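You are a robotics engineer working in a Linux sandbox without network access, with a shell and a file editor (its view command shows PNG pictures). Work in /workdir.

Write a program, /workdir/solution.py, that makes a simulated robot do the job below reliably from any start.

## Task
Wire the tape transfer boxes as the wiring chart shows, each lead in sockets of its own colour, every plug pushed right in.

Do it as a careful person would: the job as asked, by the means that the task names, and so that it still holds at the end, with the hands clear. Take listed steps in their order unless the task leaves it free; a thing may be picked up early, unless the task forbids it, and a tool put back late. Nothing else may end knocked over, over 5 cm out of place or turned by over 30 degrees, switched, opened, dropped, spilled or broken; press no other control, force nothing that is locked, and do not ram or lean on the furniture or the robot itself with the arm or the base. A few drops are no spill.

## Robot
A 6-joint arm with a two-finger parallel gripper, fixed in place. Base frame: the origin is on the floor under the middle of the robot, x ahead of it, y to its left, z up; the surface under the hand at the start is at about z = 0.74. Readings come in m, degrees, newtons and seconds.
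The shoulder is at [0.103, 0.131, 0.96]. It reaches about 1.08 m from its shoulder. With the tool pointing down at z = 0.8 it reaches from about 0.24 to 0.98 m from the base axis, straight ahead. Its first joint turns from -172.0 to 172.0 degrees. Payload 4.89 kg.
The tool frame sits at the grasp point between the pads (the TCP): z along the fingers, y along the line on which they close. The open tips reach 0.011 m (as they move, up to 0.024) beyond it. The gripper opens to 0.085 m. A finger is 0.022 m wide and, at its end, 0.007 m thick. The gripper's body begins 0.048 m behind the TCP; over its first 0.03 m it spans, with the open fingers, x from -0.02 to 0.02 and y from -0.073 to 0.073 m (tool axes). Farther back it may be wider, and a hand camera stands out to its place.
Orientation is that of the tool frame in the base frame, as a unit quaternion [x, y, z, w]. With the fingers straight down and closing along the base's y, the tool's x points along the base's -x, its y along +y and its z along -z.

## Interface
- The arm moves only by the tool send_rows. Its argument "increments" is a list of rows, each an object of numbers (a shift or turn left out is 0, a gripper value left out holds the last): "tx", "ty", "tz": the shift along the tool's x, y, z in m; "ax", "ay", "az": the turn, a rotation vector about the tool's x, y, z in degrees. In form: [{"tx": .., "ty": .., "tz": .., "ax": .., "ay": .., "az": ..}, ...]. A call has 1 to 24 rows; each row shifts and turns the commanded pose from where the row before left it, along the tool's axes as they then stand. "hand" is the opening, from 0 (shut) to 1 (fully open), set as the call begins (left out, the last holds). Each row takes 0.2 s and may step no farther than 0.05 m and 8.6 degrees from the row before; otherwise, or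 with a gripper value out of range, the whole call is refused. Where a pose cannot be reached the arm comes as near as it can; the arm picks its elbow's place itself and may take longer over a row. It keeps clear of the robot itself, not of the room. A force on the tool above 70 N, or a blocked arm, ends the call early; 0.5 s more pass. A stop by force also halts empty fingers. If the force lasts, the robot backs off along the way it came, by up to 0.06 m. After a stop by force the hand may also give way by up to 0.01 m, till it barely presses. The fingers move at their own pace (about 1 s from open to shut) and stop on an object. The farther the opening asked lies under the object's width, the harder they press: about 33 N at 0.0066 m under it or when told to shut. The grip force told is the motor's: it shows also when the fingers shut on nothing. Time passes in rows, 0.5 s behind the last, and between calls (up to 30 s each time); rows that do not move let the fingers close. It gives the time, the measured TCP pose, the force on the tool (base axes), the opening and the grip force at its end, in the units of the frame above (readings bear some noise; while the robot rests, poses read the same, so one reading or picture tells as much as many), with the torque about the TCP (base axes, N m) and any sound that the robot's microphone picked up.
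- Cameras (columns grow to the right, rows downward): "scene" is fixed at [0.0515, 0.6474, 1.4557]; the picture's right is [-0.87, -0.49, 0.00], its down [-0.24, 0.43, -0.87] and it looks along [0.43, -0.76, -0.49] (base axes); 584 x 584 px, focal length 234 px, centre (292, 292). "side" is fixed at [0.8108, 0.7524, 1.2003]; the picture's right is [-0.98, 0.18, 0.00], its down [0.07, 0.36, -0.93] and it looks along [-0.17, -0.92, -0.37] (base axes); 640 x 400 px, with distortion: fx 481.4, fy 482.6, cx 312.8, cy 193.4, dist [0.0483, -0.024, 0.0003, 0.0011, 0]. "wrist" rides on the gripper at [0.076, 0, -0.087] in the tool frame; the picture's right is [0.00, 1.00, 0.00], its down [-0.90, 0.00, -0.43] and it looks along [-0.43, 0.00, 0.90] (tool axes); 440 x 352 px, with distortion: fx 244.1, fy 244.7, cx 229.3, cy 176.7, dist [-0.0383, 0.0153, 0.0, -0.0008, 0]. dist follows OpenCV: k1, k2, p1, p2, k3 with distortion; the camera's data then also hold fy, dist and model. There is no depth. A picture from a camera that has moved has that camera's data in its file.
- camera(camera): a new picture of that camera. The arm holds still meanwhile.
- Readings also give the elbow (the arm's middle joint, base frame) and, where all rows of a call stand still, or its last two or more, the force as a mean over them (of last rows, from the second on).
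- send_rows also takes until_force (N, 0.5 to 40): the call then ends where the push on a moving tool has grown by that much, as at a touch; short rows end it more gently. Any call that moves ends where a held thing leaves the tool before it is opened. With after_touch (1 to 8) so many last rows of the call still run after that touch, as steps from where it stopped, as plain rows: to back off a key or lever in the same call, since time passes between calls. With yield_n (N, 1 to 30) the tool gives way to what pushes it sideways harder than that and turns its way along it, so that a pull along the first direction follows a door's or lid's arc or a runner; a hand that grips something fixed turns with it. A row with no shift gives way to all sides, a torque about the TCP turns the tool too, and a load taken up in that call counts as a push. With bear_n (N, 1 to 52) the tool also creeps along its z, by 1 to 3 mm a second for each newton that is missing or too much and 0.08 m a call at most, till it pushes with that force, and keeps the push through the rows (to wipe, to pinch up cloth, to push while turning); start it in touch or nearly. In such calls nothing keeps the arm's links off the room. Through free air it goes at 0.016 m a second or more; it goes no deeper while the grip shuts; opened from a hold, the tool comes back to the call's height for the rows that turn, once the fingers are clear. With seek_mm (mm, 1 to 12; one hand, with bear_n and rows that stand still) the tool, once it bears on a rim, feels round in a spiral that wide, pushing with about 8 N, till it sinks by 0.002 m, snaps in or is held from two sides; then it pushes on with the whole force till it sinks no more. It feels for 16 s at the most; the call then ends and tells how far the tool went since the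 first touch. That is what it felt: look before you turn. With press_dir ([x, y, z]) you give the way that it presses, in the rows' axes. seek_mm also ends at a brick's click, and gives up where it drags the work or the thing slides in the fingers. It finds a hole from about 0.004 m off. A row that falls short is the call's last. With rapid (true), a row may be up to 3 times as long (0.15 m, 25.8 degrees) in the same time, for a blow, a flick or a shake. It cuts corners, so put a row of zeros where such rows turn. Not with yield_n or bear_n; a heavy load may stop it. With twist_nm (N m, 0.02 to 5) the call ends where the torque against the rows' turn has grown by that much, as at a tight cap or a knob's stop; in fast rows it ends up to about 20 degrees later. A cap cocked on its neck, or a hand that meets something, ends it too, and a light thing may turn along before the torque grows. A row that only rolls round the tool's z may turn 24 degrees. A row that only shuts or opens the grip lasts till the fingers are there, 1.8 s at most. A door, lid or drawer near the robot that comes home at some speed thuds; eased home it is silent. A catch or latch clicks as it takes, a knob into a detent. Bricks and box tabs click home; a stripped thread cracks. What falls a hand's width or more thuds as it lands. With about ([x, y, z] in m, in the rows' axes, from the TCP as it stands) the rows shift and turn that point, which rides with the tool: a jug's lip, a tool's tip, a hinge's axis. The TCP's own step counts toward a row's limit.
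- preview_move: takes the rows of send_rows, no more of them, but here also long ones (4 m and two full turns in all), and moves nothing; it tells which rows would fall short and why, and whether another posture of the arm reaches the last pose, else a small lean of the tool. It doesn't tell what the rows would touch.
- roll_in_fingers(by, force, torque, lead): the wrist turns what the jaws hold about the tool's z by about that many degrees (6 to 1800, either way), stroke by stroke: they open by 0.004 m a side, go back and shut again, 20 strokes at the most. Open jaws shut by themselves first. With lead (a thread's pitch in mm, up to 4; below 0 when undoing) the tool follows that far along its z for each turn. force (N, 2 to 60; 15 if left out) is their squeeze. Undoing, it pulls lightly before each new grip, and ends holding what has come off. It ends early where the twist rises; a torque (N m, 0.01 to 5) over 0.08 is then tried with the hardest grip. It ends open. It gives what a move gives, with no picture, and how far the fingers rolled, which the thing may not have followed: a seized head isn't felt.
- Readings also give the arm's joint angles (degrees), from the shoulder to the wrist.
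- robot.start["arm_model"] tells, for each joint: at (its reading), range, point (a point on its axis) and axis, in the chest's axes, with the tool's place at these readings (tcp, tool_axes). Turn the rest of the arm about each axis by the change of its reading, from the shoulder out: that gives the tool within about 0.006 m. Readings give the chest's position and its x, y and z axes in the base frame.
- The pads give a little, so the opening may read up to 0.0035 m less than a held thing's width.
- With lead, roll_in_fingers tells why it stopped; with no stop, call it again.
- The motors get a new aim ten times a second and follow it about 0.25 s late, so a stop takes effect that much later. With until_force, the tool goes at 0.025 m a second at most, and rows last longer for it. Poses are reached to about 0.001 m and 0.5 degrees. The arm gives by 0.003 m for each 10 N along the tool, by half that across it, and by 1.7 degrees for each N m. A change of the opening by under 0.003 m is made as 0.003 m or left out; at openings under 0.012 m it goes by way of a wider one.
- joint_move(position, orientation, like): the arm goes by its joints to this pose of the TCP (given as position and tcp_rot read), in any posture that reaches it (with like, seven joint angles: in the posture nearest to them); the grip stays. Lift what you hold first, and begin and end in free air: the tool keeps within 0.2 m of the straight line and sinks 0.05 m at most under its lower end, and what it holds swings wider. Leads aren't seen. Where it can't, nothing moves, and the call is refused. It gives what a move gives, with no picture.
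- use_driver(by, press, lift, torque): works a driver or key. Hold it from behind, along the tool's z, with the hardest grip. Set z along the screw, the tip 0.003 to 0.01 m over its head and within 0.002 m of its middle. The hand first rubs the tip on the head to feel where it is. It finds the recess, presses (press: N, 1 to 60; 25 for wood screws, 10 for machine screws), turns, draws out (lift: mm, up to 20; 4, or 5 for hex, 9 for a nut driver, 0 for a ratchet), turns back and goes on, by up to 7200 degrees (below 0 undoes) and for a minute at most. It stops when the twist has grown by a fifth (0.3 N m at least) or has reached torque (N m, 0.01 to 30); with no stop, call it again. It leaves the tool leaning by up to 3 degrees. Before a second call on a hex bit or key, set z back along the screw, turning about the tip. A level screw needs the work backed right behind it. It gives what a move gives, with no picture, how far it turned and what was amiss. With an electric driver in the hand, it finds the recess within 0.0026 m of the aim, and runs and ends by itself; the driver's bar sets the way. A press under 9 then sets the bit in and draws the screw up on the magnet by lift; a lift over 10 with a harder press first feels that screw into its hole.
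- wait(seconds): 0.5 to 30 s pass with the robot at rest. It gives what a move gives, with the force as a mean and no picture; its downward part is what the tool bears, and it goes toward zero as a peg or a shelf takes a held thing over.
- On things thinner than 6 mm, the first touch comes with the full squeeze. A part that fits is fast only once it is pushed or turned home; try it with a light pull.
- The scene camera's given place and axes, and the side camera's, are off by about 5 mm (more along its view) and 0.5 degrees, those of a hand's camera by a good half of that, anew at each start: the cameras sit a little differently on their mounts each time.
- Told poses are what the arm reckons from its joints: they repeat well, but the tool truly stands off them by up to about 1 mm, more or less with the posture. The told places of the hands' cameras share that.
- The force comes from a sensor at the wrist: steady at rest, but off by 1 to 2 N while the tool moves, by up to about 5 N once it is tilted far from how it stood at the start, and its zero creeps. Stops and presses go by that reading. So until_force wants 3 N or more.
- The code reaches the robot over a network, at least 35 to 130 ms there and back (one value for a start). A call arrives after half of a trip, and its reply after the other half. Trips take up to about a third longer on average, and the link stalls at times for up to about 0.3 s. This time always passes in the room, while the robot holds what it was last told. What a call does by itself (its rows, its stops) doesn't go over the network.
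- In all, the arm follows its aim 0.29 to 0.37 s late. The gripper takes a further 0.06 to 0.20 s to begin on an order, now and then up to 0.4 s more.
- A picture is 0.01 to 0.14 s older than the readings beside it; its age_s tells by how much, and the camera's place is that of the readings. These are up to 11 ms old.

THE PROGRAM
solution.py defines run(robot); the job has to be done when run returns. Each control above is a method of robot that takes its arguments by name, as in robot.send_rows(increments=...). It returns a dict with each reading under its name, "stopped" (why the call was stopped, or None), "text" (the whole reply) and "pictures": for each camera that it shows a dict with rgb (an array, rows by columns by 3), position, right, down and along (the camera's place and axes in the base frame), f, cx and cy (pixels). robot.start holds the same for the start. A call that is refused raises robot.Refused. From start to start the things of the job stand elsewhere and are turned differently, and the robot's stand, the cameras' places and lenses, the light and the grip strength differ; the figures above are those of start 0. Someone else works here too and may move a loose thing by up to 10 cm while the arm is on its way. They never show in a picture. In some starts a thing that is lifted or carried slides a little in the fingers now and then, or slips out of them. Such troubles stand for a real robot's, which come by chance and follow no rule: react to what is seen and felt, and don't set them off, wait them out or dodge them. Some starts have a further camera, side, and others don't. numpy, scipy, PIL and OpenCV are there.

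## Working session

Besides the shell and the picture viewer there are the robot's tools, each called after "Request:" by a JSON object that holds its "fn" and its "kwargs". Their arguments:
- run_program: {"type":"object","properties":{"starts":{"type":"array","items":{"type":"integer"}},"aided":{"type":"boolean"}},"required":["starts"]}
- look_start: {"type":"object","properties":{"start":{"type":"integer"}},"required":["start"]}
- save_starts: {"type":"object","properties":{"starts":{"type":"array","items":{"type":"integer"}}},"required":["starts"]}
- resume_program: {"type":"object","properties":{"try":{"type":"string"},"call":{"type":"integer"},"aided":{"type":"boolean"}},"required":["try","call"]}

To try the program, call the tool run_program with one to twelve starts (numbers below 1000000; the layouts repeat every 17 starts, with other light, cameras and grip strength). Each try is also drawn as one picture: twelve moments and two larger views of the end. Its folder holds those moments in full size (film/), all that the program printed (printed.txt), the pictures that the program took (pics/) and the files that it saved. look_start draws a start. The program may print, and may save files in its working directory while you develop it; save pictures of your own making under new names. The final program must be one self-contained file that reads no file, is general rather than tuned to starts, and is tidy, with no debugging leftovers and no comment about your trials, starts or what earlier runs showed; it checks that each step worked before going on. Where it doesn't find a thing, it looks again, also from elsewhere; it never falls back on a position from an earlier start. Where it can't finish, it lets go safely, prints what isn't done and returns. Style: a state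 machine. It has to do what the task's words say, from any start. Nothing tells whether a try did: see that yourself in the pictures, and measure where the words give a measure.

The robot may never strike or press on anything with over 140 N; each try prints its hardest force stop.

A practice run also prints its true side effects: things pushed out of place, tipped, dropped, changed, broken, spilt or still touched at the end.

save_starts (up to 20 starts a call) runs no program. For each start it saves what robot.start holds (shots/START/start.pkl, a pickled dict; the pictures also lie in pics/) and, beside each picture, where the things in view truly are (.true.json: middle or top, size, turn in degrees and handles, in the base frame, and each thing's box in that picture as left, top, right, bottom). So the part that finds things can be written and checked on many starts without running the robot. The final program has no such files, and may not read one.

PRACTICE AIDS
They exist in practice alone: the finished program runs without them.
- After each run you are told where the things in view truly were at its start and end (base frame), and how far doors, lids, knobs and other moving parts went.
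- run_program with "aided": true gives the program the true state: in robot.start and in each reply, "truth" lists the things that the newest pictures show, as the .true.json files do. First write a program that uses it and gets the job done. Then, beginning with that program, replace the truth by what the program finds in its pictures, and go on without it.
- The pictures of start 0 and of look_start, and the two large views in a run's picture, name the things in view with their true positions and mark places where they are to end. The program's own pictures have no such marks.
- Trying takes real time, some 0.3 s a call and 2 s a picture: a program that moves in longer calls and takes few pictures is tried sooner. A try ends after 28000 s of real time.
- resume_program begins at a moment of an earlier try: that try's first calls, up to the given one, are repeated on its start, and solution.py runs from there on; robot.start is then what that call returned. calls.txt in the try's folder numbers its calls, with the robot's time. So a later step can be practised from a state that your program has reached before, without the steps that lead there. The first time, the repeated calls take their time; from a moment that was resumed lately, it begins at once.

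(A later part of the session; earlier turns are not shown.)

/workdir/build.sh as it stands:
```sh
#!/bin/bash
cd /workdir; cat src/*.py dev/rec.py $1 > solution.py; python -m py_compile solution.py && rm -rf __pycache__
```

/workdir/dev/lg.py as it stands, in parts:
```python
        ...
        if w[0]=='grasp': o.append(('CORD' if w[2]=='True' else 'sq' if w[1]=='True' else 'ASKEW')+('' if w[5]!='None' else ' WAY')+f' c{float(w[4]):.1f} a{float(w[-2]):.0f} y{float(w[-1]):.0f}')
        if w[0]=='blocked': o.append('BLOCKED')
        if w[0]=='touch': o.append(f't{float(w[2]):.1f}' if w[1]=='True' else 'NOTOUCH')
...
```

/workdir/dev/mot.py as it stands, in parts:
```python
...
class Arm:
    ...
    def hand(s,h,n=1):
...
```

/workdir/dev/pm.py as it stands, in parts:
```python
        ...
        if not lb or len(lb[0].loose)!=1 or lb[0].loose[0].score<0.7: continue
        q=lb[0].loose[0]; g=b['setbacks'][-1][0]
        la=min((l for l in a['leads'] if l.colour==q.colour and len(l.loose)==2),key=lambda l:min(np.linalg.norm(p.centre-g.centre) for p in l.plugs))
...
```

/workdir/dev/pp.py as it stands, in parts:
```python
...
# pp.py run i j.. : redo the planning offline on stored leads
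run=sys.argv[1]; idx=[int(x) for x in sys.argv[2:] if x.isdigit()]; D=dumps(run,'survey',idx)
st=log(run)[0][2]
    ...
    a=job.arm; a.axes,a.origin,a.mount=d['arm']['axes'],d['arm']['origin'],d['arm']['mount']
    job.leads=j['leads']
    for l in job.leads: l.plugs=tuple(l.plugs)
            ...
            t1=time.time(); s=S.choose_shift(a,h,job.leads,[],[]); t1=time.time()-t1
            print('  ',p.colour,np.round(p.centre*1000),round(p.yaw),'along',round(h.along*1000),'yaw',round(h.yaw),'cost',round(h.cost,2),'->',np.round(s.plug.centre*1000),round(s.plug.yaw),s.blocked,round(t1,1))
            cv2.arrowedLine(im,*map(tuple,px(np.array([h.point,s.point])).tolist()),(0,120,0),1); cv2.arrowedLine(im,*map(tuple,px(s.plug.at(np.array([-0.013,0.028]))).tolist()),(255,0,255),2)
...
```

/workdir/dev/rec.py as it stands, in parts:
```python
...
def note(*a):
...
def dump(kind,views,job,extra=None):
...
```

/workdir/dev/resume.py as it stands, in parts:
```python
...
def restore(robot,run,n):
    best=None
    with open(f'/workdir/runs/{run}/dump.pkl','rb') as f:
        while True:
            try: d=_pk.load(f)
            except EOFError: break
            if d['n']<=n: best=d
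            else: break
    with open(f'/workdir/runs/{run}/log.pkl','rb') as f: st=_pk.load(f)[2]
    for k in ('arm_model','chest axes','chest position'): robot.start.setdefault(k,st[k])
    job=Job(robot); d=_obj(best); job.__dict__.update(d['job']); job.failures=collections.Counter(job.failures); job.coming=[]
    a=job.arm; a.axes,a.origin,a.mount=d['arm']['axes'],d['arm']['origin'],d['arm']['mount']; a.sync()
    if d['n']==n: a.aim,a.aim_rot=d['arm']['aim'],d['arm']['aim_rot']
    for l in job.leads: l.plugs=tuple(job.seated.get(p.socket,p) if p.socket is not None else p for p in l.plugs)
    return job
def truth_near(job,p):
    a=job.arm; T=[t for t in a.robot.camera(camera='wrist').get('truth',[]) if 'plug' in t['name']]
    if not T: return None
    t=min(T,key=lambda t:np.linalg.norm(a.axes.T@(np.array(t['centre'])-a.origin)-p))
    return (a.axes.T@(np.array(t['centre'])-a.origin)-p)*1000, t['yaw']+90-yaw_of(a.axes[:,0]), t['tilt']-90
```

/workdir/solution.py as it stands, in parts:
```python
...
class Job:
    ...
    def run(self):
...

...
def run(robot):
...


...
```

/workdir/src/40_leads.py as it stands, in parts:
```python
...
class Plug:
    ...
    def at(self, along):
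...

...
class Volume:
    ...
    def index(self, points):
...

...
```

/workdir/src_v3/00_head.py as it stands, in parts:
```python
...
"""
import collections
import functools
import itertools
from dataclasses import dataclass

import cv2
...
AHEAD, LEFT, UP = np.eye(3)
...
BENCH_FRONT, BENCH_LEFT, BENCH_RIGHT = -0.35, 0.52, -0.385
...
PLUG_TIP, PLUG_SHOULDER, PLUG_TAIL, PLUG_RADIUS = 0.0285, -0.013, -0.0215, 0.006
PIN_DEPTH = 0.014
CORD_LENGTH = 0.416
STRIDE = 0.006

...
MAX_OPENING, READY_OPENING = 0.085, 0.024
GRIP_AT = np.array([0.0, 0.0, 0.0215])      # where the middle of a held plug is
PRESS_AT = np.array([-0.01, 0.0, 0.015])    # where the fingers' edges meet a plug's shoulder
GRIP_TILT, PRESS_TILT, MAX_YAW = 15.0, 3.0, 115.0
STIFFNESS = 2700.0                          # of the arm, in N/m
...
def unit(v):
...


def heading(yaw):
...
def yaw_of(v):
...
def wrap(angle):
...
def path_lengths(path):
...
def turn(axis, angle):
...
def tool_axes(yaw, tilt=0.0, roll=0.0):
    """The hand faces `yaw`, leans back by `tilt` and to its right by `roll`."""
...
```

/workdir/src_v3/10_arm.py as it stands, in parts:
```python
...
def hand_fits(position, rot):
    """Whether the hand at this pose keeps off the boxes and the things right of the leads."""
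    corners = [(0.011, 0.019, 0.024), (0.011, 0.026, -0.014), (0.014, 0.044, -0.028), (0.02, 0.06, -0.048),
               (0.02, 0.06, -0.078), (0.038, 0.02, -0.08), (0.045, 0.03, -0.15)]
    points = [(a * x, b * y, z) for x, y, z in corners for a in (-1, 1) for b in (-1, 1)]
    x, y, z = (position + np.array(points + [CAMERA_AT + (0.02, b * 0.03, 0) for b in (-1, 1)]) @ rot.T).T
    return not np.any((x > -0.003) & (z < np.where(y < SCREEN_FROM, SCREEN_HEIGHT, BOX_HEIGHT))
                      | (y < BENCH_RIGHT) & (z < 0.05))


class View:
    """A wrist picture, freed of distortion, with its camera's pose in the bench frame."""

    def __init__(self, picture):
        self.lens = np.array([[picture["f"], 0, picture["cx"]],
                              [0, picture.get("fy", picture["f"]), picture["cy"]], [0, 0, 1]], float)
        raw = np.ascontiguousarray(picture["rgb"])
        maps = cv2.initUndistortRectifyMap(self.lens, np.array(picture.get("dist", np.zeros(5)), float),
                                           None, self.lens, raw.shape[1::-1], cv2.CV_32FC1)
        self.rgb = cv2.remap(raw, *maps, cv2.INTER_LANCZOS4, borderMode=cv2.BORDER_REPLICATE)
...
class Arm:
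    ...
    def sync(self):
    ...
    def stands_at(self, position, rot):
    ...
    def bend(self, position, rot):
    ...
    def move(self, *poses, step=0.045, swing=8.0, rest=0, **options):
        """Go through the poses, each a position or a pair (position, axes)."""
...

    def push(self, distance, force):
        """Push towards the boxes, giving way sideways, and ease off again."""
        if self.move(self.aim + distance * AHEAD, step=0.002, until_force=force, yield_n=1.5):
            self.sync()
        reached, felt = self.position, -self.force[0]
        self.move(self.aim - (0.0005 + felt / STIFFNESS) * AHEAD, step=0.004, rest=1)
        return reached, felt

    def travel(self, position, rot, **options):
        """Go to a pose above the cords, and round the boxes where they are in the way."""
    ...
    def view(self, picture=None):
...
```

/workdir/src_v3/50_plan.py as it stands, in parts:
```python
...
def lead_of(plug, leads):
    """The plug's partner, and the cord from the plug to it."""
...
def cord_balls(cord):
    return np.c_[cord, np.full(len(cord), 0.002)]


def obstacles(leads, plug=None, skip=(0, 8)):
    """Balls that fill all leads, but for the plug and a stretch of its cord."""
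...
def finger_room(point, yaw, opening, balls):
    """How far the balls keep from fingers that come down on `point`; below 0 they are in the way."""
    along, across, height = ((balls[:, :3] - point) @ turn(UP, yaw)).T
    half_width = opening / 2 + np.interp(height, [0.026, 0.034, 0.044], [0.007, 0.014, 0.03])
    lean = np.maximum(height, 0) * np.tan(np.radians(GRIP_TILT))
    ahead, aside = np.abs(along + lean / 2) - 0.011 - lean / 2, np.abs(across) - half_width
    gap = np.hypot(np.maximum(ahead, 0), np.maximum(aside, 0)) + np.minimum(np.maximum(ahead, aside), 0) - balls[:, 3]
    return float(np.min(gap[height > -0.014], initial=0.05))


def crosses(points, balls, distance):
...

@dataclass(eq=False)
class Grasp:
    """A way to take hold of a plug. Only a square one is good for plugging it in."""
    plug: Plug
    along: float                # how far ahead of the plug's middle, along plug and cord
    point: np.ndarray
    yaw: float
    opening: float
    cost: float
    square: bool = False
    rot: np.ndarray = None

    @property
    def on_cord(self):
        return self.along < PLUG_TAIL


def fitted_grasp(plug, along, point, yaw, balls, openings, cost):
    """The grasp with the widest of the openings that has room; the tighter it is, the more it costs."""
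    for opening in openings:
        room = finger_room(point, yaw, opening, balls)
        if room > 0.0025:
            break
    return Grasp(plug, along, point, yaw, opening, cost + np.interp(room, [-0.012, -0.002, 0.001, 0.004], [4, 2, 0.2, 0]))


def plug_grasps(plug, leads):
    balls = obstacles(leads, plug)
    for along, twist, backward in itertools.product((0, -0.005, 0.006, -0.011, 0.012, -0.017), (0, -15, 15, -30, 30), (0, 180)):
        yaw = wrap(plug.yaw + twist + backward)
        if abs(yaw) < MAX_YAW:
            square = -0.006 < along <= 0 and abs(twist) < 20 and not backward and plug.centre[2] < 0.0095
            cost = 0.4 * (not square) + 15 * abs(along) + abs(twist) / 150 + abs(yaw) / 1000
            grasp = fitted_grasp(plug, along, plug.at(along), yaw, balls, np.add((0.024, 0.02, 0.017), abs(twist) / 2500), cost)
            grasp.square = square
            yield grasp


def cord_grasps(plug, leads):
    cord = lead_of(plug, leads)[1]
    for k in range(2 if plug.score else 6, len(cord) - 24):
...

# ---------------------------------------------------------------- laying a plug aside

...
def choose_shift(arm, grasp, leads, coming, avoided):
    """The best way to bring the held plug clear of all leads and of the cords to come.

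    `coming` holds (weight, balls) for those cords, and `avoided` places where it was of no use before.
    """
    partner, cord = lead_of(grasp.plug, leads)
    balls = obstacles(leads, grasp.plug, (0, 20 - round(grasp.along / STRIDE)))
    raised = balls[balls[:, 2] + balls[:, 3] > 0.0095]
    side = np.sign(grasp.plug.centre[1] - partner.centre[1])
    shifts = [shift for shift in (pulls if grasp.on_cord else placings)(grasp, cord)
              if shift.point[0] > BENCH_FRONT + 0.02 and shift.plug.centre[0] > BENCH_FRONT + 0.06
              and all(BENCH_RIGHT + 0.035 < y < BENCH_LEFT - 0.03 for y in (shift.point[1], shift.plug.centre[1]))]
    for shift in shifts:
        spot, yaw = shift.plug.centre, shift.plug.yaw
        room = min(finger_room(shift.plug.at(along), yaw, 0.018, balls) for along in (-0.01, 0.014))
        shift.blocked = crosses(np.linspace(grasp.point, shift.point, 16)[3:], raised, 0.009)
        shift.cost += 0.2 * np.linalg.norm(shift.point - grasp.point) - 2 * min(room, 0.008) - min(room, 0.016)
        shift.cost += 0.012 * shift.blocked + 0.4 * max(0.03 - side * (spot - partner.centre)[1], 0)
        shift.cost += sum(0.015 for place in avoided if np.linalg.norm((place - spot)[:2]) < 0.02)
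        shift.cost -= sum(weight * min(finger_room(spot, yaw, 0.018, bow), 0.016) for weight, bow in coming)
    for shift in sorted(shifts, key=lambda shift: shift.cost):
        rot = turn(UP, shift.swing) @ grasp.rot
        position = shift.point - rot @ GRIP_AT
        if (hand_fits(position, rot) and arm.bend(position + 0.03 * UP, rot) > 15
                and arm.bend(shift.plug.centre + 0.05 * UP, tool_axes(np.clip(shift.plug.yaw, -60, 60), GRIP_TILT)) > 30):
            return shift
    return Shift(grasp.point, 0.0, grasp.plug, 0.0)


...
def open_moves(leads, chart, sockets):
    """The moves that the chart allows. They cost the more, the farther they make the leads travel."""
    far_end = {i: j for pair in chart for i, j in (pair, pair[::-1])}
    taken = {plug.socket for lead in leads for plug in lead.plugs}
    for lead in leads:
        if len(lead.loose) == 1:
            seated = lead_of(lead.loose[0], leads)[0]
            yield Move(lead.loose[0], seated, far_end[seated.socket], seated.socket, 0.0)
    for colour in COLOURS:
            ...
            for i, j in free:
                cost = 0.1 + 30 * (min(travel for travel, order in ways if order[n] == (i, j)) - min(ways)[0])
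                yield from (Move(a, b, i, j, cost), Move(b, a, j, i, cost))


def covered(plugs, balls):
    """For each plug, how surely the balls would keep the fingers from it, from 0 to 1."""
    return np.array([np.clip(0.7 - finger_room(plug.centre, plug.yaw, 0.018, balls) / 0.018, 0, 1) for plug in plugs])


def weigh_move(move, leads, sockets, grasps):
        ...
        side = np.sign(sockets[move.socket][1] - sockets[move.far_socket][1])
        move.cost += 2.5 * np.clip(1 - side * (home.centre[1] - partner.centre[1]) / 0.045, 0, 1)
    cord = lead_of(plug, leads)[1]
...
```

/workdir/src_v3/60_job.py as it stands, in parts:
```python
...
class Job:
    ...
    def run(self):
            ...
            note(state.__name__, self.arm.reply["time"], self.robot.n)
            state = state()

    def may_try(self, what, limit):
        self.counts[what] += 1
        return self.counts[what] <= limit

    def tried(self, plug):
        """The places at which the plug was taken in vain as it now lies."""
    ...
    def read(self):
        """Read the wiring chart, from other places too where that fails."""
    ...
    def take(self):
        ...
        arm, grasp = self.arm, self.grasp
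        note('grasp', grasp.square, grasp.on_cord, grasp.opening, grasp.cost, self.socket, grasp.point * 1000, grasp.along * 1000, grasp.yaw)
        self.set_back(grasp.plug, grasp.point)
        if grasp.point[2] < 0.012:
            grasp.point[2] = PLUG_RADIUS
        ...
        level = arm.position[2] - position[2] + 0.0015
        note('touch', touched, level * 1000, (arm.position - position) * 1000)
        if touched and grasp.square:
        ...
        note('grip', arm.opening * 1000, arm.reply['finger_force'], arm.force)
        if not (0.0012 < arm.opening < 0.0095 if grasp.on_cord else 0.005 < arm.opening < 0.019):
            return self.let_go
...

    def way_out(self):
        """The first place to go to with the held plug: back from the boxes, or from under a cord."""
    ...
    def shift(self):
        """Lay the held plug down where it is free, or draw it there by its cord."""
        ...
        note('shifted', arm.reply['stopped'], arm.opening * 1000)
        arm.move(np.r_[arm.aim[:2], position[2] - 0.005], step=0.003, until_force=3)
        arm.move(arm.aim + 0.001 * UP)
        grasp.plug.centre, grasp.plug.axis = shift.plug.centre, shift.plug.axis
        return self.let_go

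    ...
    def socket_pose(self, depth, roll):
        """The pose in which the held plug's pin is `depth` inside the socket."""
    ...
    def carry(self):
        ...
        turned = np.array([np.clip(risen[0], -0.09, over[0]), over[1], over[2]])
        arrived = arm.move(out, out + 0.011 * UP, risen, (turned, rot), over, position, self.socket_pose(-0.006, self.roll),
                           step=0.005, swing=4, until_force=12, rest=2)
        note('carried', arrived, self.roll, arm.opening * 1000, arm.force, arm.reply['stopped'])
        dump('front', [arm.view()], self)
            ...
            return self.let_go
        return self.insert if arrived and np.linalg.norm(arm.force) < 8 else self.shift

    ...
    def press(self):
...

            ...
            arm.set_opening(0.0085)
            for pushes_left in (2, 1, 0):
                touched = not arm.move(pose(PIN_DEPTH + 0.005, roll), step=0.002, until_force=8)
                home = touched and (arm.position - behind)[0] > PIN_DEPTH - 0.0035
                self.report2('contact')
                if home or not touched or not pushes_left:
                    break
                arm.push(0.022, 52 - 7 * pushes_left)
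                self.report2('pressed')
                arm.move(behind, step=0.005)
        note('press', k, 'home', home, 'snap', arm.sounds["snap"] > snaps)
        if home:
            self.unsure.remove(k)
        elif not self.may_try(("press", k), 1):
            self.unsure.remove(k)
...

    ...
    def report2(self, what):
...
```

```bash
cd /workdir/dev; sed -i "s/g=b\['setbacks'\]\[-1\]\[0\]/g=b['setbacks'][-1]; g=g[0] if isinstance(g,list) else g/" pm.py; python pm.py
```

```text
plug x-166 dy-143 | partner x-141 off1 yaw-92 -> dx22 dy-39 yaw-154
plug x-140 dy103 | partner x-174 off1 yaw-86 -> dx3 dy12 yaw-90
plug x-195 dy-70 | partner x-109 off46 yaw-73 -> dx29 dy4 yaw-81
plug x-92 dy-118 | partner x-62 off19 yaw-34 -> dx33 dy-3 yaw-9
plug x-33 dy165 | partner x-55 off-34 yaw-34 -> dx-28 dy52 yaw-55
plug x-150 dy123 | partner x-154 off-50 yaw-34 -> dx-12 dy-10 yaw-45
plug x-115 dy-150 | partner x-95 off43 yaw-33 -> dx14 dy-11 yaw38
plug x-78 dy118 | partner x-107 off-85 yaw-25 -> dx0 dy0 yaw-33
plug x-63 dy-190 | partner x-72 off32 yaw-22 -> dx45 dy-12 yaw-3
plug x-73 dy140 | partner x-120 off-80 yaw-22 -> dx28 dy-20 yaw-49
plug x-71 dy177 | partner x-95 off-35 yaw-21 -> dx3 dy3 yaw-48
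plug x-110 dy-124 | partner x-77 off45 yaw-19 -> dx21 dy8 yaw6
plug x-43 dy158 | partner x-55 off-45 yaw-18 -> dx-2 dy13 yaw-34
plug x-197 dy203 | partner x-179 off-80 yaw-17 -> dx3 dy14 yaw-80
plug x-70 dy148 | partner x-91 off-55 yaw-16 -> dx1 dy2 yaw-43
plug x-133 dy-154 | partner x-103 off31 yaw-16 -> dx10 dy-6 yaw43
plug x-108 dy-33 | partner x-101 off48 yaw-15 -> dx37 dy13 yaw21
plug x-105 dy140 | partner x-113 off-48 yaw-13 -> dx6 dy3 yaw-50
plug x-161 dy227 | partner x-177 off-54 yaw-13 -> dx9 dy2 yaw-79
plug x-52 dy-0 | partner x-61 off-47 yaw-13 -> dx24 dy-10 yaw-5
plug x-74 dy-120 | partner x-64 off47 yaw-13 -> dx7 dy-4 yaw27
plug x-80 dy163 | partner x-93 off-47 yaw-12 -> dx-6 dy8 yaw-47
plug x-112 dy-16 | partner x-103 off47 yaw-11 -> dx45 dy22 yaw16
plug x-65 dy168 | partner x-73 off-47 yaw-11 -> dx2 dy4 yaw-42
plug x-160 dy110 | partner x-169 off-47 yaw-11 -> dx13 dy-6 yaw-61
plug x-88 dy135 | partner x-96 off-47 yaw-10 -> dx4 dy2 yaw-40
plug x-115 dy107 | partner x-106 off-107 yaw-9 -> dx1 dy1 yaw-42
plug x-65 dy-146 | partner x-58 off48 yaw-8 -> dx5 dy-6 yaw34
plug x-120 dy115 | partner x-133 off-48 yaw-8 -> dx39 dy-11 yaw-38
plug x-73 dy140 | partner x-82 off-46 yaw-5 -> dx5 dy13 yaw-37
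plug x-98 dy-133 | partner x-72 off35 yaw-4 -> dx1 dy-4 yaw33
plug x-146 dy-6 | partner x-128 off42 yaw-3 -> dx103 dy-3 yaw-17
plug x-165 dy94 | partner x-144 off-27 yaw0 -> dx19 dy-12 yaw-47
plug x-75 dy-17 | partner x-74 off-49 yaw0 -> dx39 dy-10 yaw4
plug x-87 dy-143 | partner x-115 off85 yaw2 -> dx63 dy-25 yaw25
plug x-146 dy-38 | partner x-122 off41 yaw2 -> dx30 dy24 yaw34
plug x-74 dy48 | partner x-61 off-79 yaw5 -> dx10 dy-3 yaw-19
plug x-52 dy-12 | partner x-62 off-43 yaw6 -> dx21 dy-6 yaw11
plug x-124 dy-107 | partner x-131 off43 yaw6 -> dx34 dy14 yaw26
plug x-74 dy-94 | partner x-109 off110 yaw6 -> dx27 dy13 yaw44
plug x-61 dy33 | partner x-61 off-95 yaw6 -> dx14 dy-3 yaw-17
plug x-108 dy-17 | partner x-115 off46 yaw10 -> dx89 dy13 yaw-3
plug x-107 dy-17 | partner x-115 off46 yaw10 -> dx89 dy13 yaw-6
plug x-139 dy-111 | partner x-127 off50 yaw11 -> dx0 dy0 yaw11
plug x-40 dy-197 | partner x-53 off46 yaw15 -> dx-2 dy-7 yaw44
plug x-55 dy175 | partner x-41 off-46 yaw16 -> dx4 dy6 yaw-36
plug x-54 dy175 | partner x-40 off-46 yaw16 -> dx3 dy5 yaw-37
plug x-159 dy18 | partner x-144 off-46 yaw17 -> dx69 dy-31 yaw-25
plug x-75 dy4 | partner x-66 off-45 yaw18 -> dx34 dy-2 yaw16
plug x-75 dy4 | partner x-65 off-45 yaw18 -> dx34 dy-1 yaw17
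plug x-55 dy-192 | partner x-63 off64 yaw20 -> dx18 dy-12 yaw74
plug x-62 dy0 | partner x-47 off-46 yaw20 -> dx14 dy-3 yaw9
plug x-149 dy-100 | partner x-173 off81 yaw22 -> dx4 dy6 yaw44
plug x-151 dy-138 | partner x-172 off29 yaw23 -> dx10 dy4 yaw63
plug x-157 dy-137 | partner x-171 off30 yaw23 -> dx10 dy8 yaw65
plug x-84 dy0 | partner x-58 off-40 yaw31 -> dx31 dy5 yaw26
plug x-149 dy1 | partner x-122 off-40 yaw33 -> dx62 dy-27 yaw-15
plug x-147 dy1 | partner x-121 off-40 yaw33 -> dx73 dy-16 yaw-5
plug x-82 dy12 | partner x-54 off-36 yaw42 -> dx19 dy-20 yaw23
```

```bash
cd /workdir && python - <<'E'
def edit(p,*pairs):
    s=open(p).read()
    for a,b in pairs:
        assert s.count(a)==1,(p,a,s.count(a))
        s=s.replace(a,b)
    open(p,'w').write(s)
def between(p,a,b):
    s=open(p).read(); i=s.index(a); return s[i:s.index(b,i)]
edit('src/00_head.py',
("CORD_LENGTH = 0.416\n","CORD_LENGTH, CORD_RADIUS = 0.416, 0.002\n"),
("GRIP_TILT, PRESS_TILT, MAX_YAW = 15.0, 3.0, 115.0","FINGERTIPS = np.array([(x, y, 0.024) for x in (-0.011, 0.011) for y in (-0.016, 0.016)])\nGRIP_TILT, PRESS_TILT, MAX_YAW = 20.0, 10.0, 115.0"))
edit('src/10_arm.py',
("""(0.02, 0.06, -0.078), (0.038, 0.02, -0.08), (0.045, 0.03, -0.15)]""","""(0.02, 0.06, -0.078), (0.044, 0.02, -0.08), (0.049, 0.02, -0.11), (0.04, 0.04, -0.12), (0.049, 0.02, -0.15)]"""),
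("""class View:
""","""def holding(point, rot):
    \"\"\"Where the hand is with its pads round `point` and its fingertips a plug's radius lower.\"\"\"
    return point - rot @ GRIP_AT - (((FINGERTIPS - GRIP_AT) @ rot[2]).min() + PLUG_RADIUS) * UP


class View:
"""),
("""    def push(self, distance, force):""","""    def venture(self, way, retreat, **options):
        \"\"\"Follow a way; True if nothing held the hand. Else ease off, and with `retreat` go all the way back.\"\"\"
        poses = [(self.aim, self.aim_rot)]
        for pose in way:
            poses.append(pose if isinstance(pose, tuple) else (pose, poses[-1][1]))
        if self.move(*poses[1:], **options) and np.linalg.norm(self.force) < options["until_force"]:
            return True
        points = np.array([position for position, _ in poses])
        gaps = np.linalg.norm(points - self.aim, axis=1)
        passed = int(np.argmin(gaps[:-1] + gaps[1:] - np.diff(path_lengths(points))))
        self.move(self.aim + min(0.012, gaps[passed]) * unit(points[passed] - self.aim), step=0.004, rest=1)
        for pose in poses[passed::-1] if retreat else ():
            self.move(pose, **options)
        return False

    def push(self, distance, force):"""))
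P='src/50_plan.py'
edit(P,
("np.full(len(cord), 0.002)]","np.full(len(cord), CORD_RADIUS)]"),
(between(P,'    """How far the balls keep from fingers','    ahead, aside ='),
'''    """How far the balls keep from fingers that come down on `point`; below 0 they are in the way.

    Cords only have to keep from the fingertips: they give way to the wider parts above.
    """
    along, across, height = ((balls[:, :3] - point) @ turn(UP, yaw)).T
    rigid = np.maximum(height, 0) * (balls[:, 3] > CORD_RADIUS)
    half_width = opening / 2 + np.interp(rigid, [0.026, 0.034, 0.044], [0.007, 0.014, 0.03])
    lean = rigid * np.tan(np.radians(GRIP_TILT))
'''),
(between(P,'@dataclass(eq=False)\nclass Grasp','# ---------------------------------------------------------------- laying'),
'''@dataclass(eq=False)
class Grasp:
    """A way to take hold of a plug. Only a square one is good for plugging it in."""
    plug: Plug
    along: float                # how far ahead of the plug's middle, along plug and cord
    point: np.ndarray
    yaw: float
    cost: float
    square: bool = False
    opening: float = None
    aside: float = 0.0          # how far to the left of the point the fingers come down
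    rot: np.ndarray = None

    @property
    def on_cord(self):
        return self.along < PLUG_TAIL

    @property
    def hover(self):
        """The height from which the fingertips feel their way down."""
        return 0.0135 if self.aside and not self.on_cord else 0.008


def fitted_grasps(grasp, balls, openings):
    """The grasp with the widest of the openings that has room; the tighter it is, the more it costs.

    Where a cord hangs in the way, also one whose fingers come down beside it and edge it away.
    """
    def fitted(balls, **changes):
        for opening in openings:
            room = finger_room(grasp.point, grasp.yaw, opening, balls)
            if room > 0.0025:
                break
        fit = replace(grasp, opening=opening, **changes)
        fit.cost += np.interp(room, [-0.012, -0.002, 0.001, 0.004], [4, 2, 0.2, 0])
        return fit

    if grasp.point[2] < 0.012:
        grasp.point[2] = PLUG_RADIUS
    straight = fitted(balls)
    yield straight
    if straight.cost > grasp.cost + 0.3:
        hover = replace(grasp, aside=1.0).hover
        edging = fitted(balls[(balls[:, 3] > CORD_RADIUS) | (balls[:, 2] < hover + 0.007)], square=False)
        high = balls[balls[:, 2] + balls[:, 3] > hover]
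        for aside in np.outer(np.arange(0.006, 0.037, 0.005), (1, -1)).ravel() if edging.cost < straight.cost - 0.3 else ():
            if finger_room(grasp.point + aside * heading(grasp.yaw + 90), grasp.yaw, edging.opening, high) > 0.004:
                yield replace(edging, aside=aside, cost=edging.cost + 0.2 + 0.4 * grasp.square + 10 * abs(aside))
                break


def plug_grasps(plug, leads):
    balls = obstacles(leads, plug)
    for along, twist, backward in itertools.product((0, -0.005, 0.006, -0.011, 0.012, -0.016), (0, -15, 15, -30, 30), (0, 180)):
        yaw = wrap(plug.yaw + twist + backward)
        if abs(yaw) < MAX_YAW:
            square = -0.006 < along <= 0 and abs(twist) < 20 and not backward and plug.centre[2] < 0.0095
            cost = 0.4 * (not square) + 15 * abs(along) + abs(twist) / 150 + abs(yaw) / 1000
            yield from fitted_grasps(Grasp(plug, along, plug.at(along), yaw, cost, square), balls,
                                     np.add((0.024, 0.02, 0.017), abs(twist) / 2500))


def cord_grasps(plug, leads):
    """Grasps along the cord. Where it has run beside one of its colour, it may be the other one."""
    cord = lead_of(plug, leads)[1]
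    alike = np.concatenate([lead.cord for lead in leads if lead.colour == plug.colour])
    confusion = np.cumsum((cdist(cord[:, :2], alike[:, :2]) < 0.007).sum(1) > 3)
    for k in range(2 if plug.score else 6, len(cord) // 2):
        x, y, z = cord[k]
        if z < 0.03 and x > BENCH_FRONT + 0.03 and y < BENCH_LEFT - 0.01:
            grasp = Grasp(plug, PLUG_TAIL - k * STRIDE, np.array([x, y, z - 0.008]), wrap(2 * yaw_of(cord[k - 2] - cord[k + 2])) / 2,
                          1 + 0.025 * k + 0.07 * confusion[k] + 15 * z)
            yield from fitted_grasps(grasp, obstacles(leads, plug, (max(k - 5, 0), k + 6)), (0.02, 0.016, 0.012))


def choose_grasp(arm, plug, leads, tried):
    """The best way to take a loose plug that the arm reaches: squarely, else askew, else by its cord.

    `tried` are the places at which it was taken in vain as it now lies.
    """
    grasps = [*(plug_grasps(plug, leads) if plug.score else ()), *cord_grasps(plug, leads)]
    for grasp in grasps:
        grasp.cost += sum(0.45 for point in tried if np.linalg.norm((point - grasp.point)[:2]) < 0.02)
    options = [(grasp.cost + 0.6 * bool(roll) + 0.4 * (tilt < GRIP_TILT) + 0.003 * (roll + abs(tilt - GRIP_TILT)), grasp, tilt, roll)
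               for grasp in grasps for tilt, roll in ((GRIP_TILT, 0), (26, 0), (GRIP_TILT, 8), (GRIP_TILT, 16), (8, 0))]
    for cost, grasp, tilt, roll in sorted(options, key=lambda option: option[0])[:300]:
        rot = turn(AHEAD, roll) @ tool_axes(grasp.yaw, tilt)
        position = holding(grasp.point, rot)
        if (all(hand_fits(position + aside * heading(grasp.yaw + 90), rot) for aside in {0, grasp.aside})
                and arm.bend(position + 0.03 * UP, rot) > 12):
            return replace(grasp, cost=cost, rot=rot, square=grasp.square and not roll and tilt >= GRIP_TILT)
    return None


'''),
("""    shifts = [shift for shift in (pulls if grasp.on_cord else placings)(grasp, cord)
              if shift.point[0]""","""    tether = np.inf if partner.socket is None else CORD_LENGTH + grasp.along
    shifts = [shift for shift in (pulls if grasp.on_cord else placings)(grasp, cord)
              if np.linalg.norm(shift.point - partner.at(PLUG_TAIL)) < tether - 0.01
              and shift.point[0]"""),
("        position = shift.point - rot @ GRIP_AT\n","        position = holding(shift.point, rot)\n"),
("min(finger_room(shift.plug.at(along), yaw, 0.018, balls)","min(finger_room(shift.plug.at(along), yaw, 0.02, balls)"),
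("min(finger_room(spot, yaw, 0.018, bow), 0.016)","min(finger_room(spot, yaw, READY_OPENING, bow), 0.016)"),
("finger_room(plug.centre, plug.yaw, 0.018, balls) / 0.018","finger_room(plug.centre, plug.yaw, READY_OPENING, balls) / 0.018"),
("cost = 0.1 + 30 *","cost = 0.6 + 30 *"),
("move.cost += 2.5 * np.clip(1 - side * (home.centre[1] - partner.centre[1]) / 0.045, 0, 1)","move.cost += np.interp(side * (home.centre[1] - partner.centre[1]), [0.01, 0.045, 0.08], [2.5, 0.7, 0])"))
edit('src/00_head.py',("from dataclasses import dataclass\n","from dataclasses import dataclass, replace\n"))
J='src/60_job.py'
edit(J,
("""            state = state()
""","""            try:
                state = state()
            except self.robot.Refused as refusal:
                print(f"A move was refused: {refusal}")
                self.arm.sync()
                state = self.let_go if self.may_try("refused", 3) else self.finish if state != self.finish else None
"""),
(between(J,"        if grasp.point[2] < 0.012:","        note('touch'"),
'''        position = holding(grasp.point, grasp.rot)
        hover = position + (np.median(self.levels) + grasp.hover) * UP
        beside = hover + grasp.aside * heading(grasp.yaw + 90)
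        above = np.r_[beside[:2], position[2] + 0.062 - grasp.point[2]]
        arm.travel(above, grasp.rot, opening=grasp.opening, rest=1)
        if not arm.stands_at(above, grasp.rot) or not arm.move(beside, hover, step=0.005, until_force=5, rest=1):
            note('blocked', (arm.position - position) * 1000, arm.force, arm.reply['stopped'])
            return self.let_go
        touched = not arm.move(position - 0.006 * UP, step=0.003, until_force=3)
        level = arm.position[2] - position[2] + 0.0008
'''),
("grasp.along * 1000, grasp.yaw)","grasp.along * 1000, grasp.yaw)\n        if grasp.aside: note('aside', grasp.aside * 1000)"),
("        if not (0.0012 < arm.opening","        if not grasp.square: dump('grip', [arm.view()], self)\n        if not (0.0012 < arm.opening"),
(between(J,"        position = shift.point - rot @ GRIP_AT","        arm.move(np.r_[arm.aim[:2], position[2] - 0.005]"),
'''        position = holding(shift.point, rot)
        low = [arm.aim + 0.007 * UP, (position + 0.009 * UP, rot)]
        if grasp.on_cord:
            moved = arm.venture(low, False, step=0.002, until_force=6)
        elif not shift.blocked and arm.aim[2] < 0.05:
            moved = arm.venture(low, False, step=0.005, swing=4, until_force=9)
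        else:
            out, high = self.way_out(), position + 0.05 * UP
            way = [out, np.r_[out[:2], max(out[2], high[2])], (high, rot), position + 0.009 * UP]
            moved = arm.venture(way, True, step=0.005, swing=4, until_force=9)
        note('shifted', None if moved else 'snag', arm.opening * 1000)
'''),
("        grasp.plug.centre, grasp.plug.axis = shift.plug.centre, shift.plug.axis\n","        if moved:\n            grasp.plug.centre, grasp.plug.axis = shift.plug.centre, shift.plug.axis\n"),
("""        arrived = arm.move(out, out + 0.011 * UP, risen, (turned, rot), over, position, self.socket_pose(-0.006, self.roll),
                           step=0.005, swing=4, until_force=12, rest=2)
""","""        way = [out, out + 0.011 * UP, risen, (turned, rot), over, position, self.socket_pose(-0.006, self.roll)]
        arrived = arm.venture(way, True, step=0.005, swing=4, until_force=9, rest=2)
"""),
("return self.insert if arrived and np.linalg.norm(arm.force) < 8 else self.shift","return self.insert if arrived else self.shift"),
(between(J,"            for pushes_left in","        note('press', k"),
'''            touched = not arm.move(pose(PIN_DEPTH + 0.005, roll), step=0.002, until_force=8)
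            home = touched and (arm.position - behind)[0] > PIN_DEPTH - 0.0035
            self.report2('contact')
            if touched and not home:
                arm.push(0.022, 38)
                home = arm.sounds["snap"] > snaps or (arm.position - behind)[0] > PIN_DEPTH - 0.0025
                self.report2('pressed')
'''),
('self.may_try(("press", k), 1)','self.may_try(("press", k), 2)'),
)
edit('dev/lg.py',("        if w[0]=='blocked'","        if w[0]=='aside': o.append('ASIDE'+w[1])\n        if w[0]=='blocked'"))
E
./build.sh; cd dev; sed -i "s/'cost',round(h.cost,2),/'aside',round(h.aside*1000),'op',round(h.opening*1000),'cost',round(h.cost,2),/; s/    job.leads=j\['leads'\]/    job.leads=redo(d,D[i-1] if i else None,False)/; s/D=dumps(run,'survey',idx)/D=dumps(run,'survey',idx+[i-1 for i in idx])/; s/^import collections/from rl import redo/" pp.py; python pp.py 014_start34 0 1 2 13 20 28
```

```text
moves [(np.float64(1.65), 'r', 303, 2, 0, 'q'), (np.float64(1.79), 'y', 430, 3, 1, 'q'), (np.float64(1.87), 'r', 32, 11, 1, 'q'), (np.float64(1.88), 'y', 470, 0, 0, 'q'), (np.float64(1.89), 'y', -289, 12, 0, 'q'), (np.float64(2.06), 'w', -176, 13, 0, 'q')]
   white [-162.  200.    5.] -7 along -34 yaw -7 aside 0 op 12 cost 1.26 -> [-178.  211.    6.] -8 False 0.0
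   white [-178.  144.    6.] -14 along -40 yaw -14 aside 0 op 12 cost 1.21 -> [-201.  163.    6.] -16 False 0.0
0 0.4 2
moves [(np.float64(1.14), 'y', 413, 3, 1, 'q'), (np.float64(1.85), 'y', -289, 12, 0, 'q'), (np.float64(1.87), 'r', 32, 11, 1, 'q'), (np.float64(2.14), 'w', -176, 13, 0, 'q'), (np.float64(2.21), 'r', 303, 2, 1, 'q'), (np.float64(2.47), 'w', -35, 7, 2, 'q')]
   white [-163.  201.    4.] -7 along -46 yaw -9 aside 0 op 12 cost 1.2 -> [-180.  211.    6.] -7 False 0.0
   white [-178.  144.    5.] -14 along -46 yaw -14 aside 0 op 12 cost 1.25 -> [-222.  166.    6.] -17 False 0.0
1 0.3 None
moves [(np.float64(1.14), 'y', 413, 3, 1, 'q'), (np.float64(1.69), 'y', -297, 12, 0, 'q'), (np.float64(1.88), 'r', 33, 11, 1, 'q'), (np.float64(2.17), 'r', 303, 2, 1, 'q'), (np.float64(2.5), 'w', -35, 7, 2, 'q'), (np.float64(2.68), 'r', 79, 8, 0, 'q')]
   white [ -13. -171.    6.] 36 along -58 yaw 39 aside 0 op 20 cost 1.18 -> [ -59. -223.    6.] 42 False 0.0
   white [-162.  200.    5.] -7 along -40 yaw -9 aside 0 op 12 cost 1.22 -> [-178.  211.    6.] -7 False 0.0
   white [-178.  144.    7.] -15 along -64 yaw -15 aside 0 op 12 cost 1.24 -> [-212.  164.    6.] -15 False 0.0
2 0.3 None
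moves [(np.float64(1.55), 'w', -198, 15, 0, 'c'), (np.float64(1.96), 'w', 201, 1, 0, 'q'), (np.float64(2.28), 'r', 252, 6, 2, 'q'), (np.float64(3.25), 'y', 134, 9, 1, 'q'), (np.float64(3.39), 'y', 167, 4, 2, 'q'), (np.float64(4.05), 'w', 147, 5, 1, 'q')]
   white [ -17. -198.    7.] -26 along -46 yaw -25 aside -21 op 20 cost 1.79 -> [ -73. -210.    6.] -16 False 0.0
13 0.1 15
moves [(np.float64(1.41), 'w', -201, 15, 0, 'c')]
   white [ -13. -201.    6.] -21 along -46 yaw -16 aside -16 op 20 cost 1.61 -> [ -61. -208.    6.] -15 False 0.0
20 0.0 15
moves [(np.float64(1.36), 'w', -200, 15, 0, 'c')]
   white [ -18. -200.    6.] -16 along -40 yaw -9 aside -16 op 20 cost 1.52 -> [ -55. -211.    6.] -12 False 0.0
28 0.0 15
```

View /workdir/v/m.png

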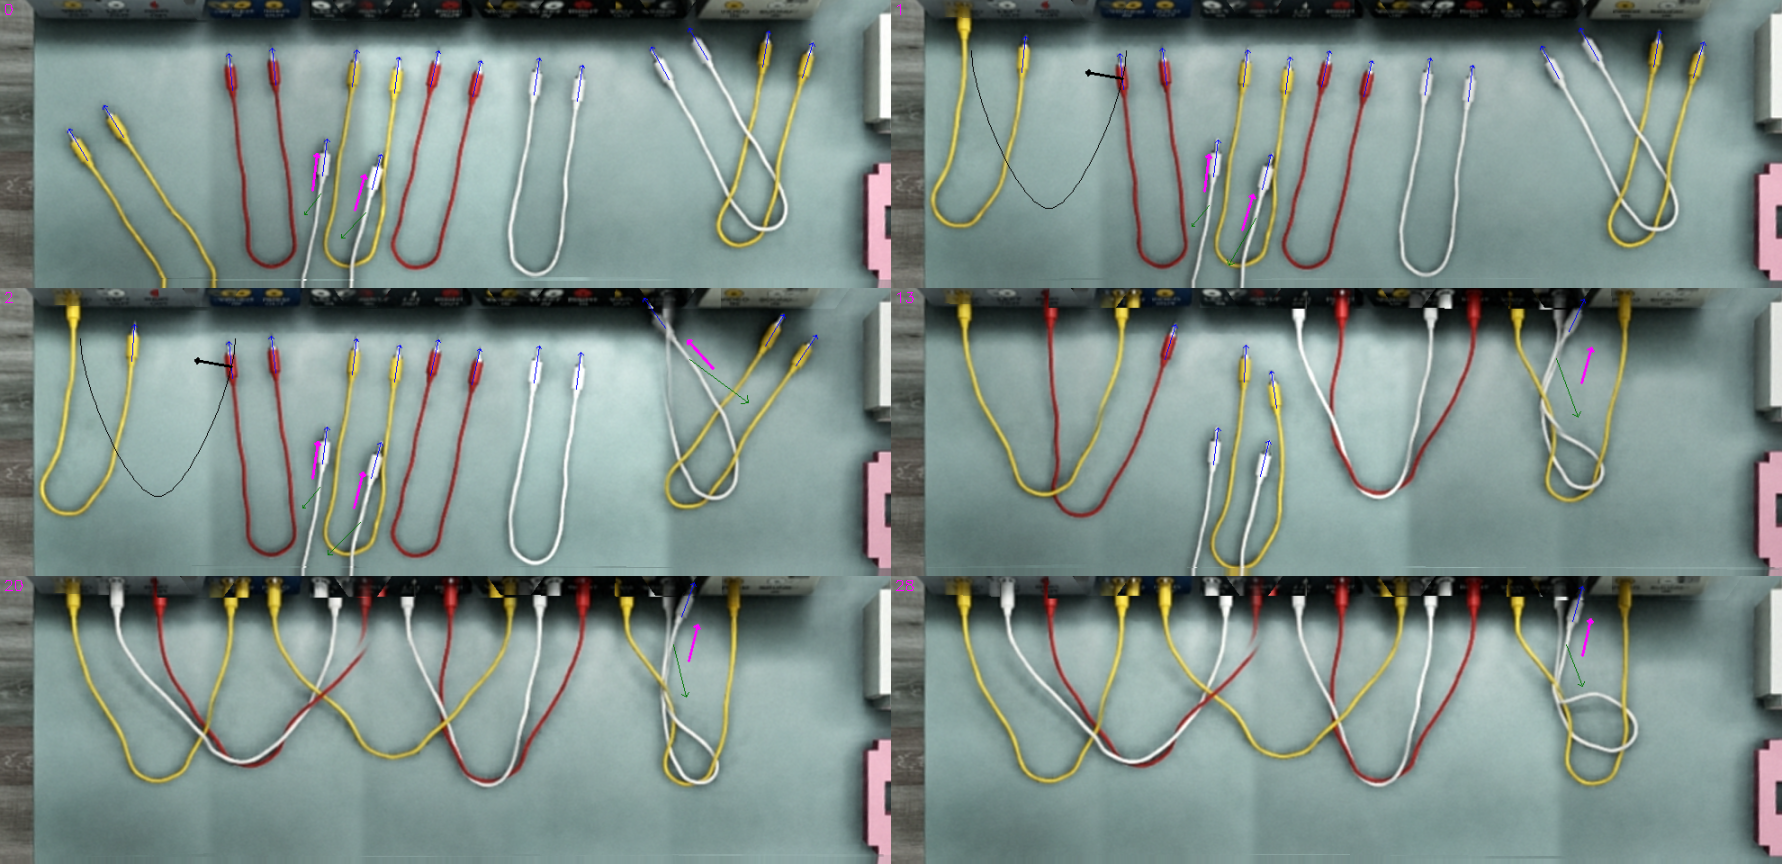

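```bash
cd /workdir && python - <<'E'
s=open('dev/resume.py').read()
s=s.replace("job.failures=collections.Counter(job.failures)","job.counts=collections.Counter(job.counts)")
s=s[:s.index('def truth_near')]
open('dev/resume.py','w').write(s)
E
cat > dev/res.sh <<'E'
#!/bin/bash
# res.sh run call [statement] : build a solution that resumes at the survey of that call
cd /workdir; cat dev/resume.py > /tmp/r.py; cat >> /tmp/r.py <<F
def _run(robot):
    job=restore(robot,'$1',$2); job.locate=job.survey
    $3
    job.run()
F
./build.sh /tmp/r.py
E
chmod +x dev/res.sh; dev/res.sh 014_start34 679 "job.setbacks=[]"; tail -5 solution.py; head -3 runs/014_start34/calls.txt; sed -n 678,681p runs/014_start34/calls.txt | cut -c1-150
```

```text
    return job
def _run(robot):
    job=restore(robot,'014_start34',679); job.locate=job.survey
    job.setbacks=[]
    job.run()
1 1.7 s send_rows
2 1.7 s camera
3 5.5 s send_rows
678 1219.4 s send_rows
679 1220.7 s send_rows
680 1223.2 s send_rows
681 1223.2 s camera
```

Request:
{"fn": "resume_program", "kwargs": {"try": "014_start34", "call": 679}}

```text
start 34: the program ran to its end; ended at 4420 s after 2441 calls; force stops 1, the hardest at 70 N; side effects: none; picture: runs/015_start34/film.png
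truly, at the start (base frame, m): yellow lead middle [0.767, 0.162, 0.742]; yellow plug middle [0.895, 0.16, 0.746], turned -102.0 degrees; yellow plug middle [0.885, 0.113, 0.746], turned -102.0 degrees; white lead middle [0.597, 0.066, 0.743]; white plug middle [0.692, -0.023, 0.746], turned -141.0 degrees; white plug middle [0.641, -0.053, 0.746], turned -150.0 degrees; red lead middle [0.72, 0.042, 0.742]; red plug middle [0.833, -0.017, 0.746], turned -128.0 degrees; red plug middle [0.804, -0.054, 0.746], turned -128.0 degrees; yellow lead middle [0.645, -0.03, 0.742]; yellow plug middle [0.739, -0.117, 0.746], turned -142.0 degrees; yellow plug middle [0.701, -0.145, 0.746], turned -143.0 degrees; white lead middle [0.494, -0.166, 0.742]; white plug middle [0.589, -0.252, 0.746], turned -143.0 degrees; white plug middle [0.55, -0.281, 0.746], turned -143.0 degrees; red lead middle [0.588, -0.086, 0.742]
truly, at the end (base frame, m): yellow lead middle [0.844, 0.086, 0.76]; yellow plug middle [0.988, 0.064, 0.78], turned -135.0 degrees; yellow plug middle [0.867, -0.058, 0.78], turned -135.0 degrees; white lead middle [0.793, 0.024, 0.761]; white plug middle [0.957, 0.032, 0.78], turned -134.0 degrees; white plug middle [0.792, -0.133, 0.78], turned -135.0 degrees; red lead middle [0.774, 0.001, 0.76]; red plug middle [0.926, 0.001, 0.78], turned -135.0 degrees; red plug middle [0.761, -0.164, 0.78], turned -136.0 degrees; yellow lead middle [0.67, -0.105, 0.761]; yellow plug middle [0.836, -0.089, 0.78], turned -135.0 degrees; yellow plug middle [0.656, -0.269, 0.78], turned -135.0 degrees; white lead middle [0.589, -0.168, 0.76]; white plug middle [0.73, -0.195, 0.78], turned -135.0 degrees; white plug middle [0.624, -0.3, 0.78], turned -135.0 degrees; red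 lead middle [0.575, -0.184, 0.759]
Not done: sockets [7], counted from the left, have no plug pushed right in.
```

```bash
cd /workdir; python dev/lg.py 015_start34 | cut -c1-190; cat runs/015_start34/printed.txt
```

```text
[] 0
0:n0 DOUBT 2.89 r 142 6 0 c CORD c2.0 a-100 y-47 ASIDE-11 NOTOUCH g2 SPOT -41 152 y-16 hop SNAG
1:n56 DOUBT 1.42 w -201 15 0 c CORD c1.6 a-46 y-16 ASIDE-16 t2.4 g0
2:n92 DOUBT 3.22 w -197 15 0 c CORD c1.7 a-64 y-16 ASIDE-21 t2.5 g0
3:n144 DOUBT 3.39 w -193 15 0 c CORD c2.0 a-40 y-27 ASIDE-26 BLOCKED
4:n192 DOUBT 3.27 w -205 15 0 c CORD c2.1 a-64 y-30 ASIDE-26 t-1.0 g0
5:n244 DOUBT 3.54 r 145 6 0 c CORD c2.7 a-106 y-48 NOTOUCH g2 SPOT -31 150 y-10 hop SNAG
6:n300 DOUBT 3.91 w -201 15 0 c CORD c2.7 a-88 y-20 ASIDE-31 NOTOUCH g0
7:n352 DOUBT 3.3 w -189 15 0 c CORD c2.1 a-58 y-29 ASIDE-36 t-0.9 g0
8:n404 DOUBT 5.16 r 145 6 0 c CORD c4.7 a-226 y-62 t3.0 g0
9:n456 DOUBT 5.45 r 141 6 0 c CORD c4.8 a-214 y-46 t2.8 g0
10:n508 DOUBT 5.71 w -145 15 0 c CORD c5.4 a-58 y89 t2.4 g2.9 SPOT -233 -220 y38 SNAG
11:n565 DOUBT 2.91 w -186 15 0 c CORD c1.6 a-34 y-9 ASIDE-16 t2.4 g0
12:n617 DOUBT 3.27 w -184 15 0 c CORD c2.1 a-58 y-10 ASIDE-21 t-1.1 g0
13:n669 DOUBT 3.64 w -188 15 0 c CORD c2.6 a-70 y-15 ASIDE-26 NOTOUCH g0
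14:n721 DOUBT 3.23 w -166 15 0 c CORD c2.0 a-34 y-5 ASIDE-36 t-0.9 g0
15:n757 DOUBT 3.98 w -186 15 0 c CORD c2.5 a-82 y-18 ASIDE-31 t-0.9 g0
16:n809 DOUBT 3.4 w -176 15 0 c CORD c2.2 a-58 y-17 ASIDE-26 t-1.0 g0
17:n861 DOUBT 4.4 w -181 15 0 c CORD c2.8 a-100 y2 ASIDE26 NOTOUCH g0
18:n913 DOUBT 4.13 w -184 15 0 c CORD c2.4 a-58 y-10 ASIDE-21 t-0.9 g0
19:n965 DOUBT 3.33 w -167 15 0 c CORD c2.1 a-58 y-15 ASIDE-26 BLOCKED
20:n1012 DOUBT 4.35 w -172 15 0 c CORD c3.0 a-58 y-11 ASIDE-26 t-1.1 g0
21:n1064 DOUBT 4.31 w -170 15 0 c CORD c2.7 a-82 y-13 ASIDE-31 t-0.7 g0
22:n1116 DOUBT 5.14 w -186 15 0 c CORD c3.3 a-190 y22 t-0.9 g2.9 SPOT -50 -168 y-26 SNAG
23:n1172 DOUBT 1.44 w -189 15 0 c CORD c1.6 a-34 y-29 ASIDE-21 t-0.9 g0
24:n1208 DOUBT 4.73 w -172 15 0 c CORD c3.0 a-82 y-17 ASIDE-31 t-1.0 g0
25:n1260 DOUBT 5.66 r 144 6 0 c CORD c4.9 a-202 y-33 t0.8 g1.1
26:n1312 DOUBT 4.47 r 141 6 0 c CORD c2.9 a-100 y-46 NOTOUCH g2 SPOT -40 152 y-17 hop SNAG
27:n1368 DOUBT 3.57 w -169 15 0 c CORD c2.5 a-82 y20 ASIDE26 NOTOUCH g0
28:n1420 DOUBT 3.33 w -190 15 0 c CORD c1.9 a-58 y-16 ASIDE-16 t2.9 g0
29:n1472 DOUBT 4.02 w -189 15 0 c CORD c2.3 a-34 y-27 ASIDE-26 BLOCKED
30:n1520 DOUBT 4.55 w -188 15 0 c CORD c2.8 a-58 y-23 ASIDE-26 t-0.9 g0
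31:n1572 DOUBT 3.98 w -191 15 0 c CORD c2.5 a-58 y-32 ASIDE-31 t-0.9 g0
32:n1624 DOUBT 4.25 w -186 15 0 c CORD c2.3 a-34 y-40 ASIDE-31 BLOCKED
33:n1672 DOUBT 3.71 w -209 15 0 c CORD c2.5 a-88 y-30 ASIDE-31 BLOCKED
34:n1719 DOUBT 4.38 w -205 15 0 c CORD c2.9 a-112 y-3 ASIDE26 NOTOUCH g0
35:n1771 DOUBT 3.2 w -215 15 0 c CORD c2.1 a-76 y-26 ASIDE-26 t-1.2 g0
36:n1823 DOUBT 4.03 w -213 15 0 c CORD c2.7 a-70 y-34 ASIDE-31 t-1.0 g0
37:n1875 DOUBT 4.34 w -214 15 0 c CORD c2.8 a-118 y-2 ASIDE26 NOTOUCH g0
38:n1927 DOUBT 5.15 w -210 15 0 c CORD c3.1 a-94 y-17 ASIDE-26 t-0.8 g0
39:n1979 DOUBT 4.95 w -209 15 0 c CORD c2.8 a-220 y40 t-0.9 g2.9 SPOT -45 -160 y-33
40:n2035 DOUBT 1.37 w -198 15 0 c CORD c1.5 a-40 y-15 ASIDE-11 t-1.1 g2.9 SPOT -67 -217 y-14
41:n2075 DOUBT 0.69 w -239 15 0 a s0.86 ASKEW c0.7 a-11 y-46 t-0.8 g12.3 SPOT -75 -215 y7
42:n2118 DOUBT 0.26 w -223 15 0 q s0.89 sq c0.0 a0 y-22 t-1.1 g12.1 e6.12 p14.3 F1 PRESS15 homeT snapT
43:n2172 DOUBT 5.49 r 143 6 0 c CORD c4.0 a-106 y-47 NOTOUCH g2 SPOT -40 153 y-16 hop SNAG
44:n2212 DOUBT 6.73 r 143 6 0 c CORD c5.5 a-172 y-29 t-0.9 g3.5 SPOT -44 153 y-20 hop SNAG
45:n2252 DOUBT 6.89 r 142 6 0 c CORD c5.5 a-148 y-48 t-0.8 g2.9 SPOT -43 153 y-20 SNAG
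46:n2292 DOUBT 6.01 r 143 6 0 c CORD c3.9 a-142 y-54 ASIDE-31 NOTOUCH g2.4 SPOT -49 158 y-27 SNAG
47:n2332 DOUBT 5.7 r 142 6 0 c CORD c3.2 a-142 y-50 ASIDE-31 t-0.8 g0
48:n2368 DOUBT 6.16 r 143 6 0 c CORD c3.6 a-148 y-43 ASIDE21 t-0.8 g0
49:n2404 DOUBT 7.37 r 139 6 0 c CORD c5.0 a-226 y-65 t2.7 g0
50:n2440 finish 4418 2440 done (7) real 3818
Not done: sockets [7], counted from the left, have no plug pushed right in.
```

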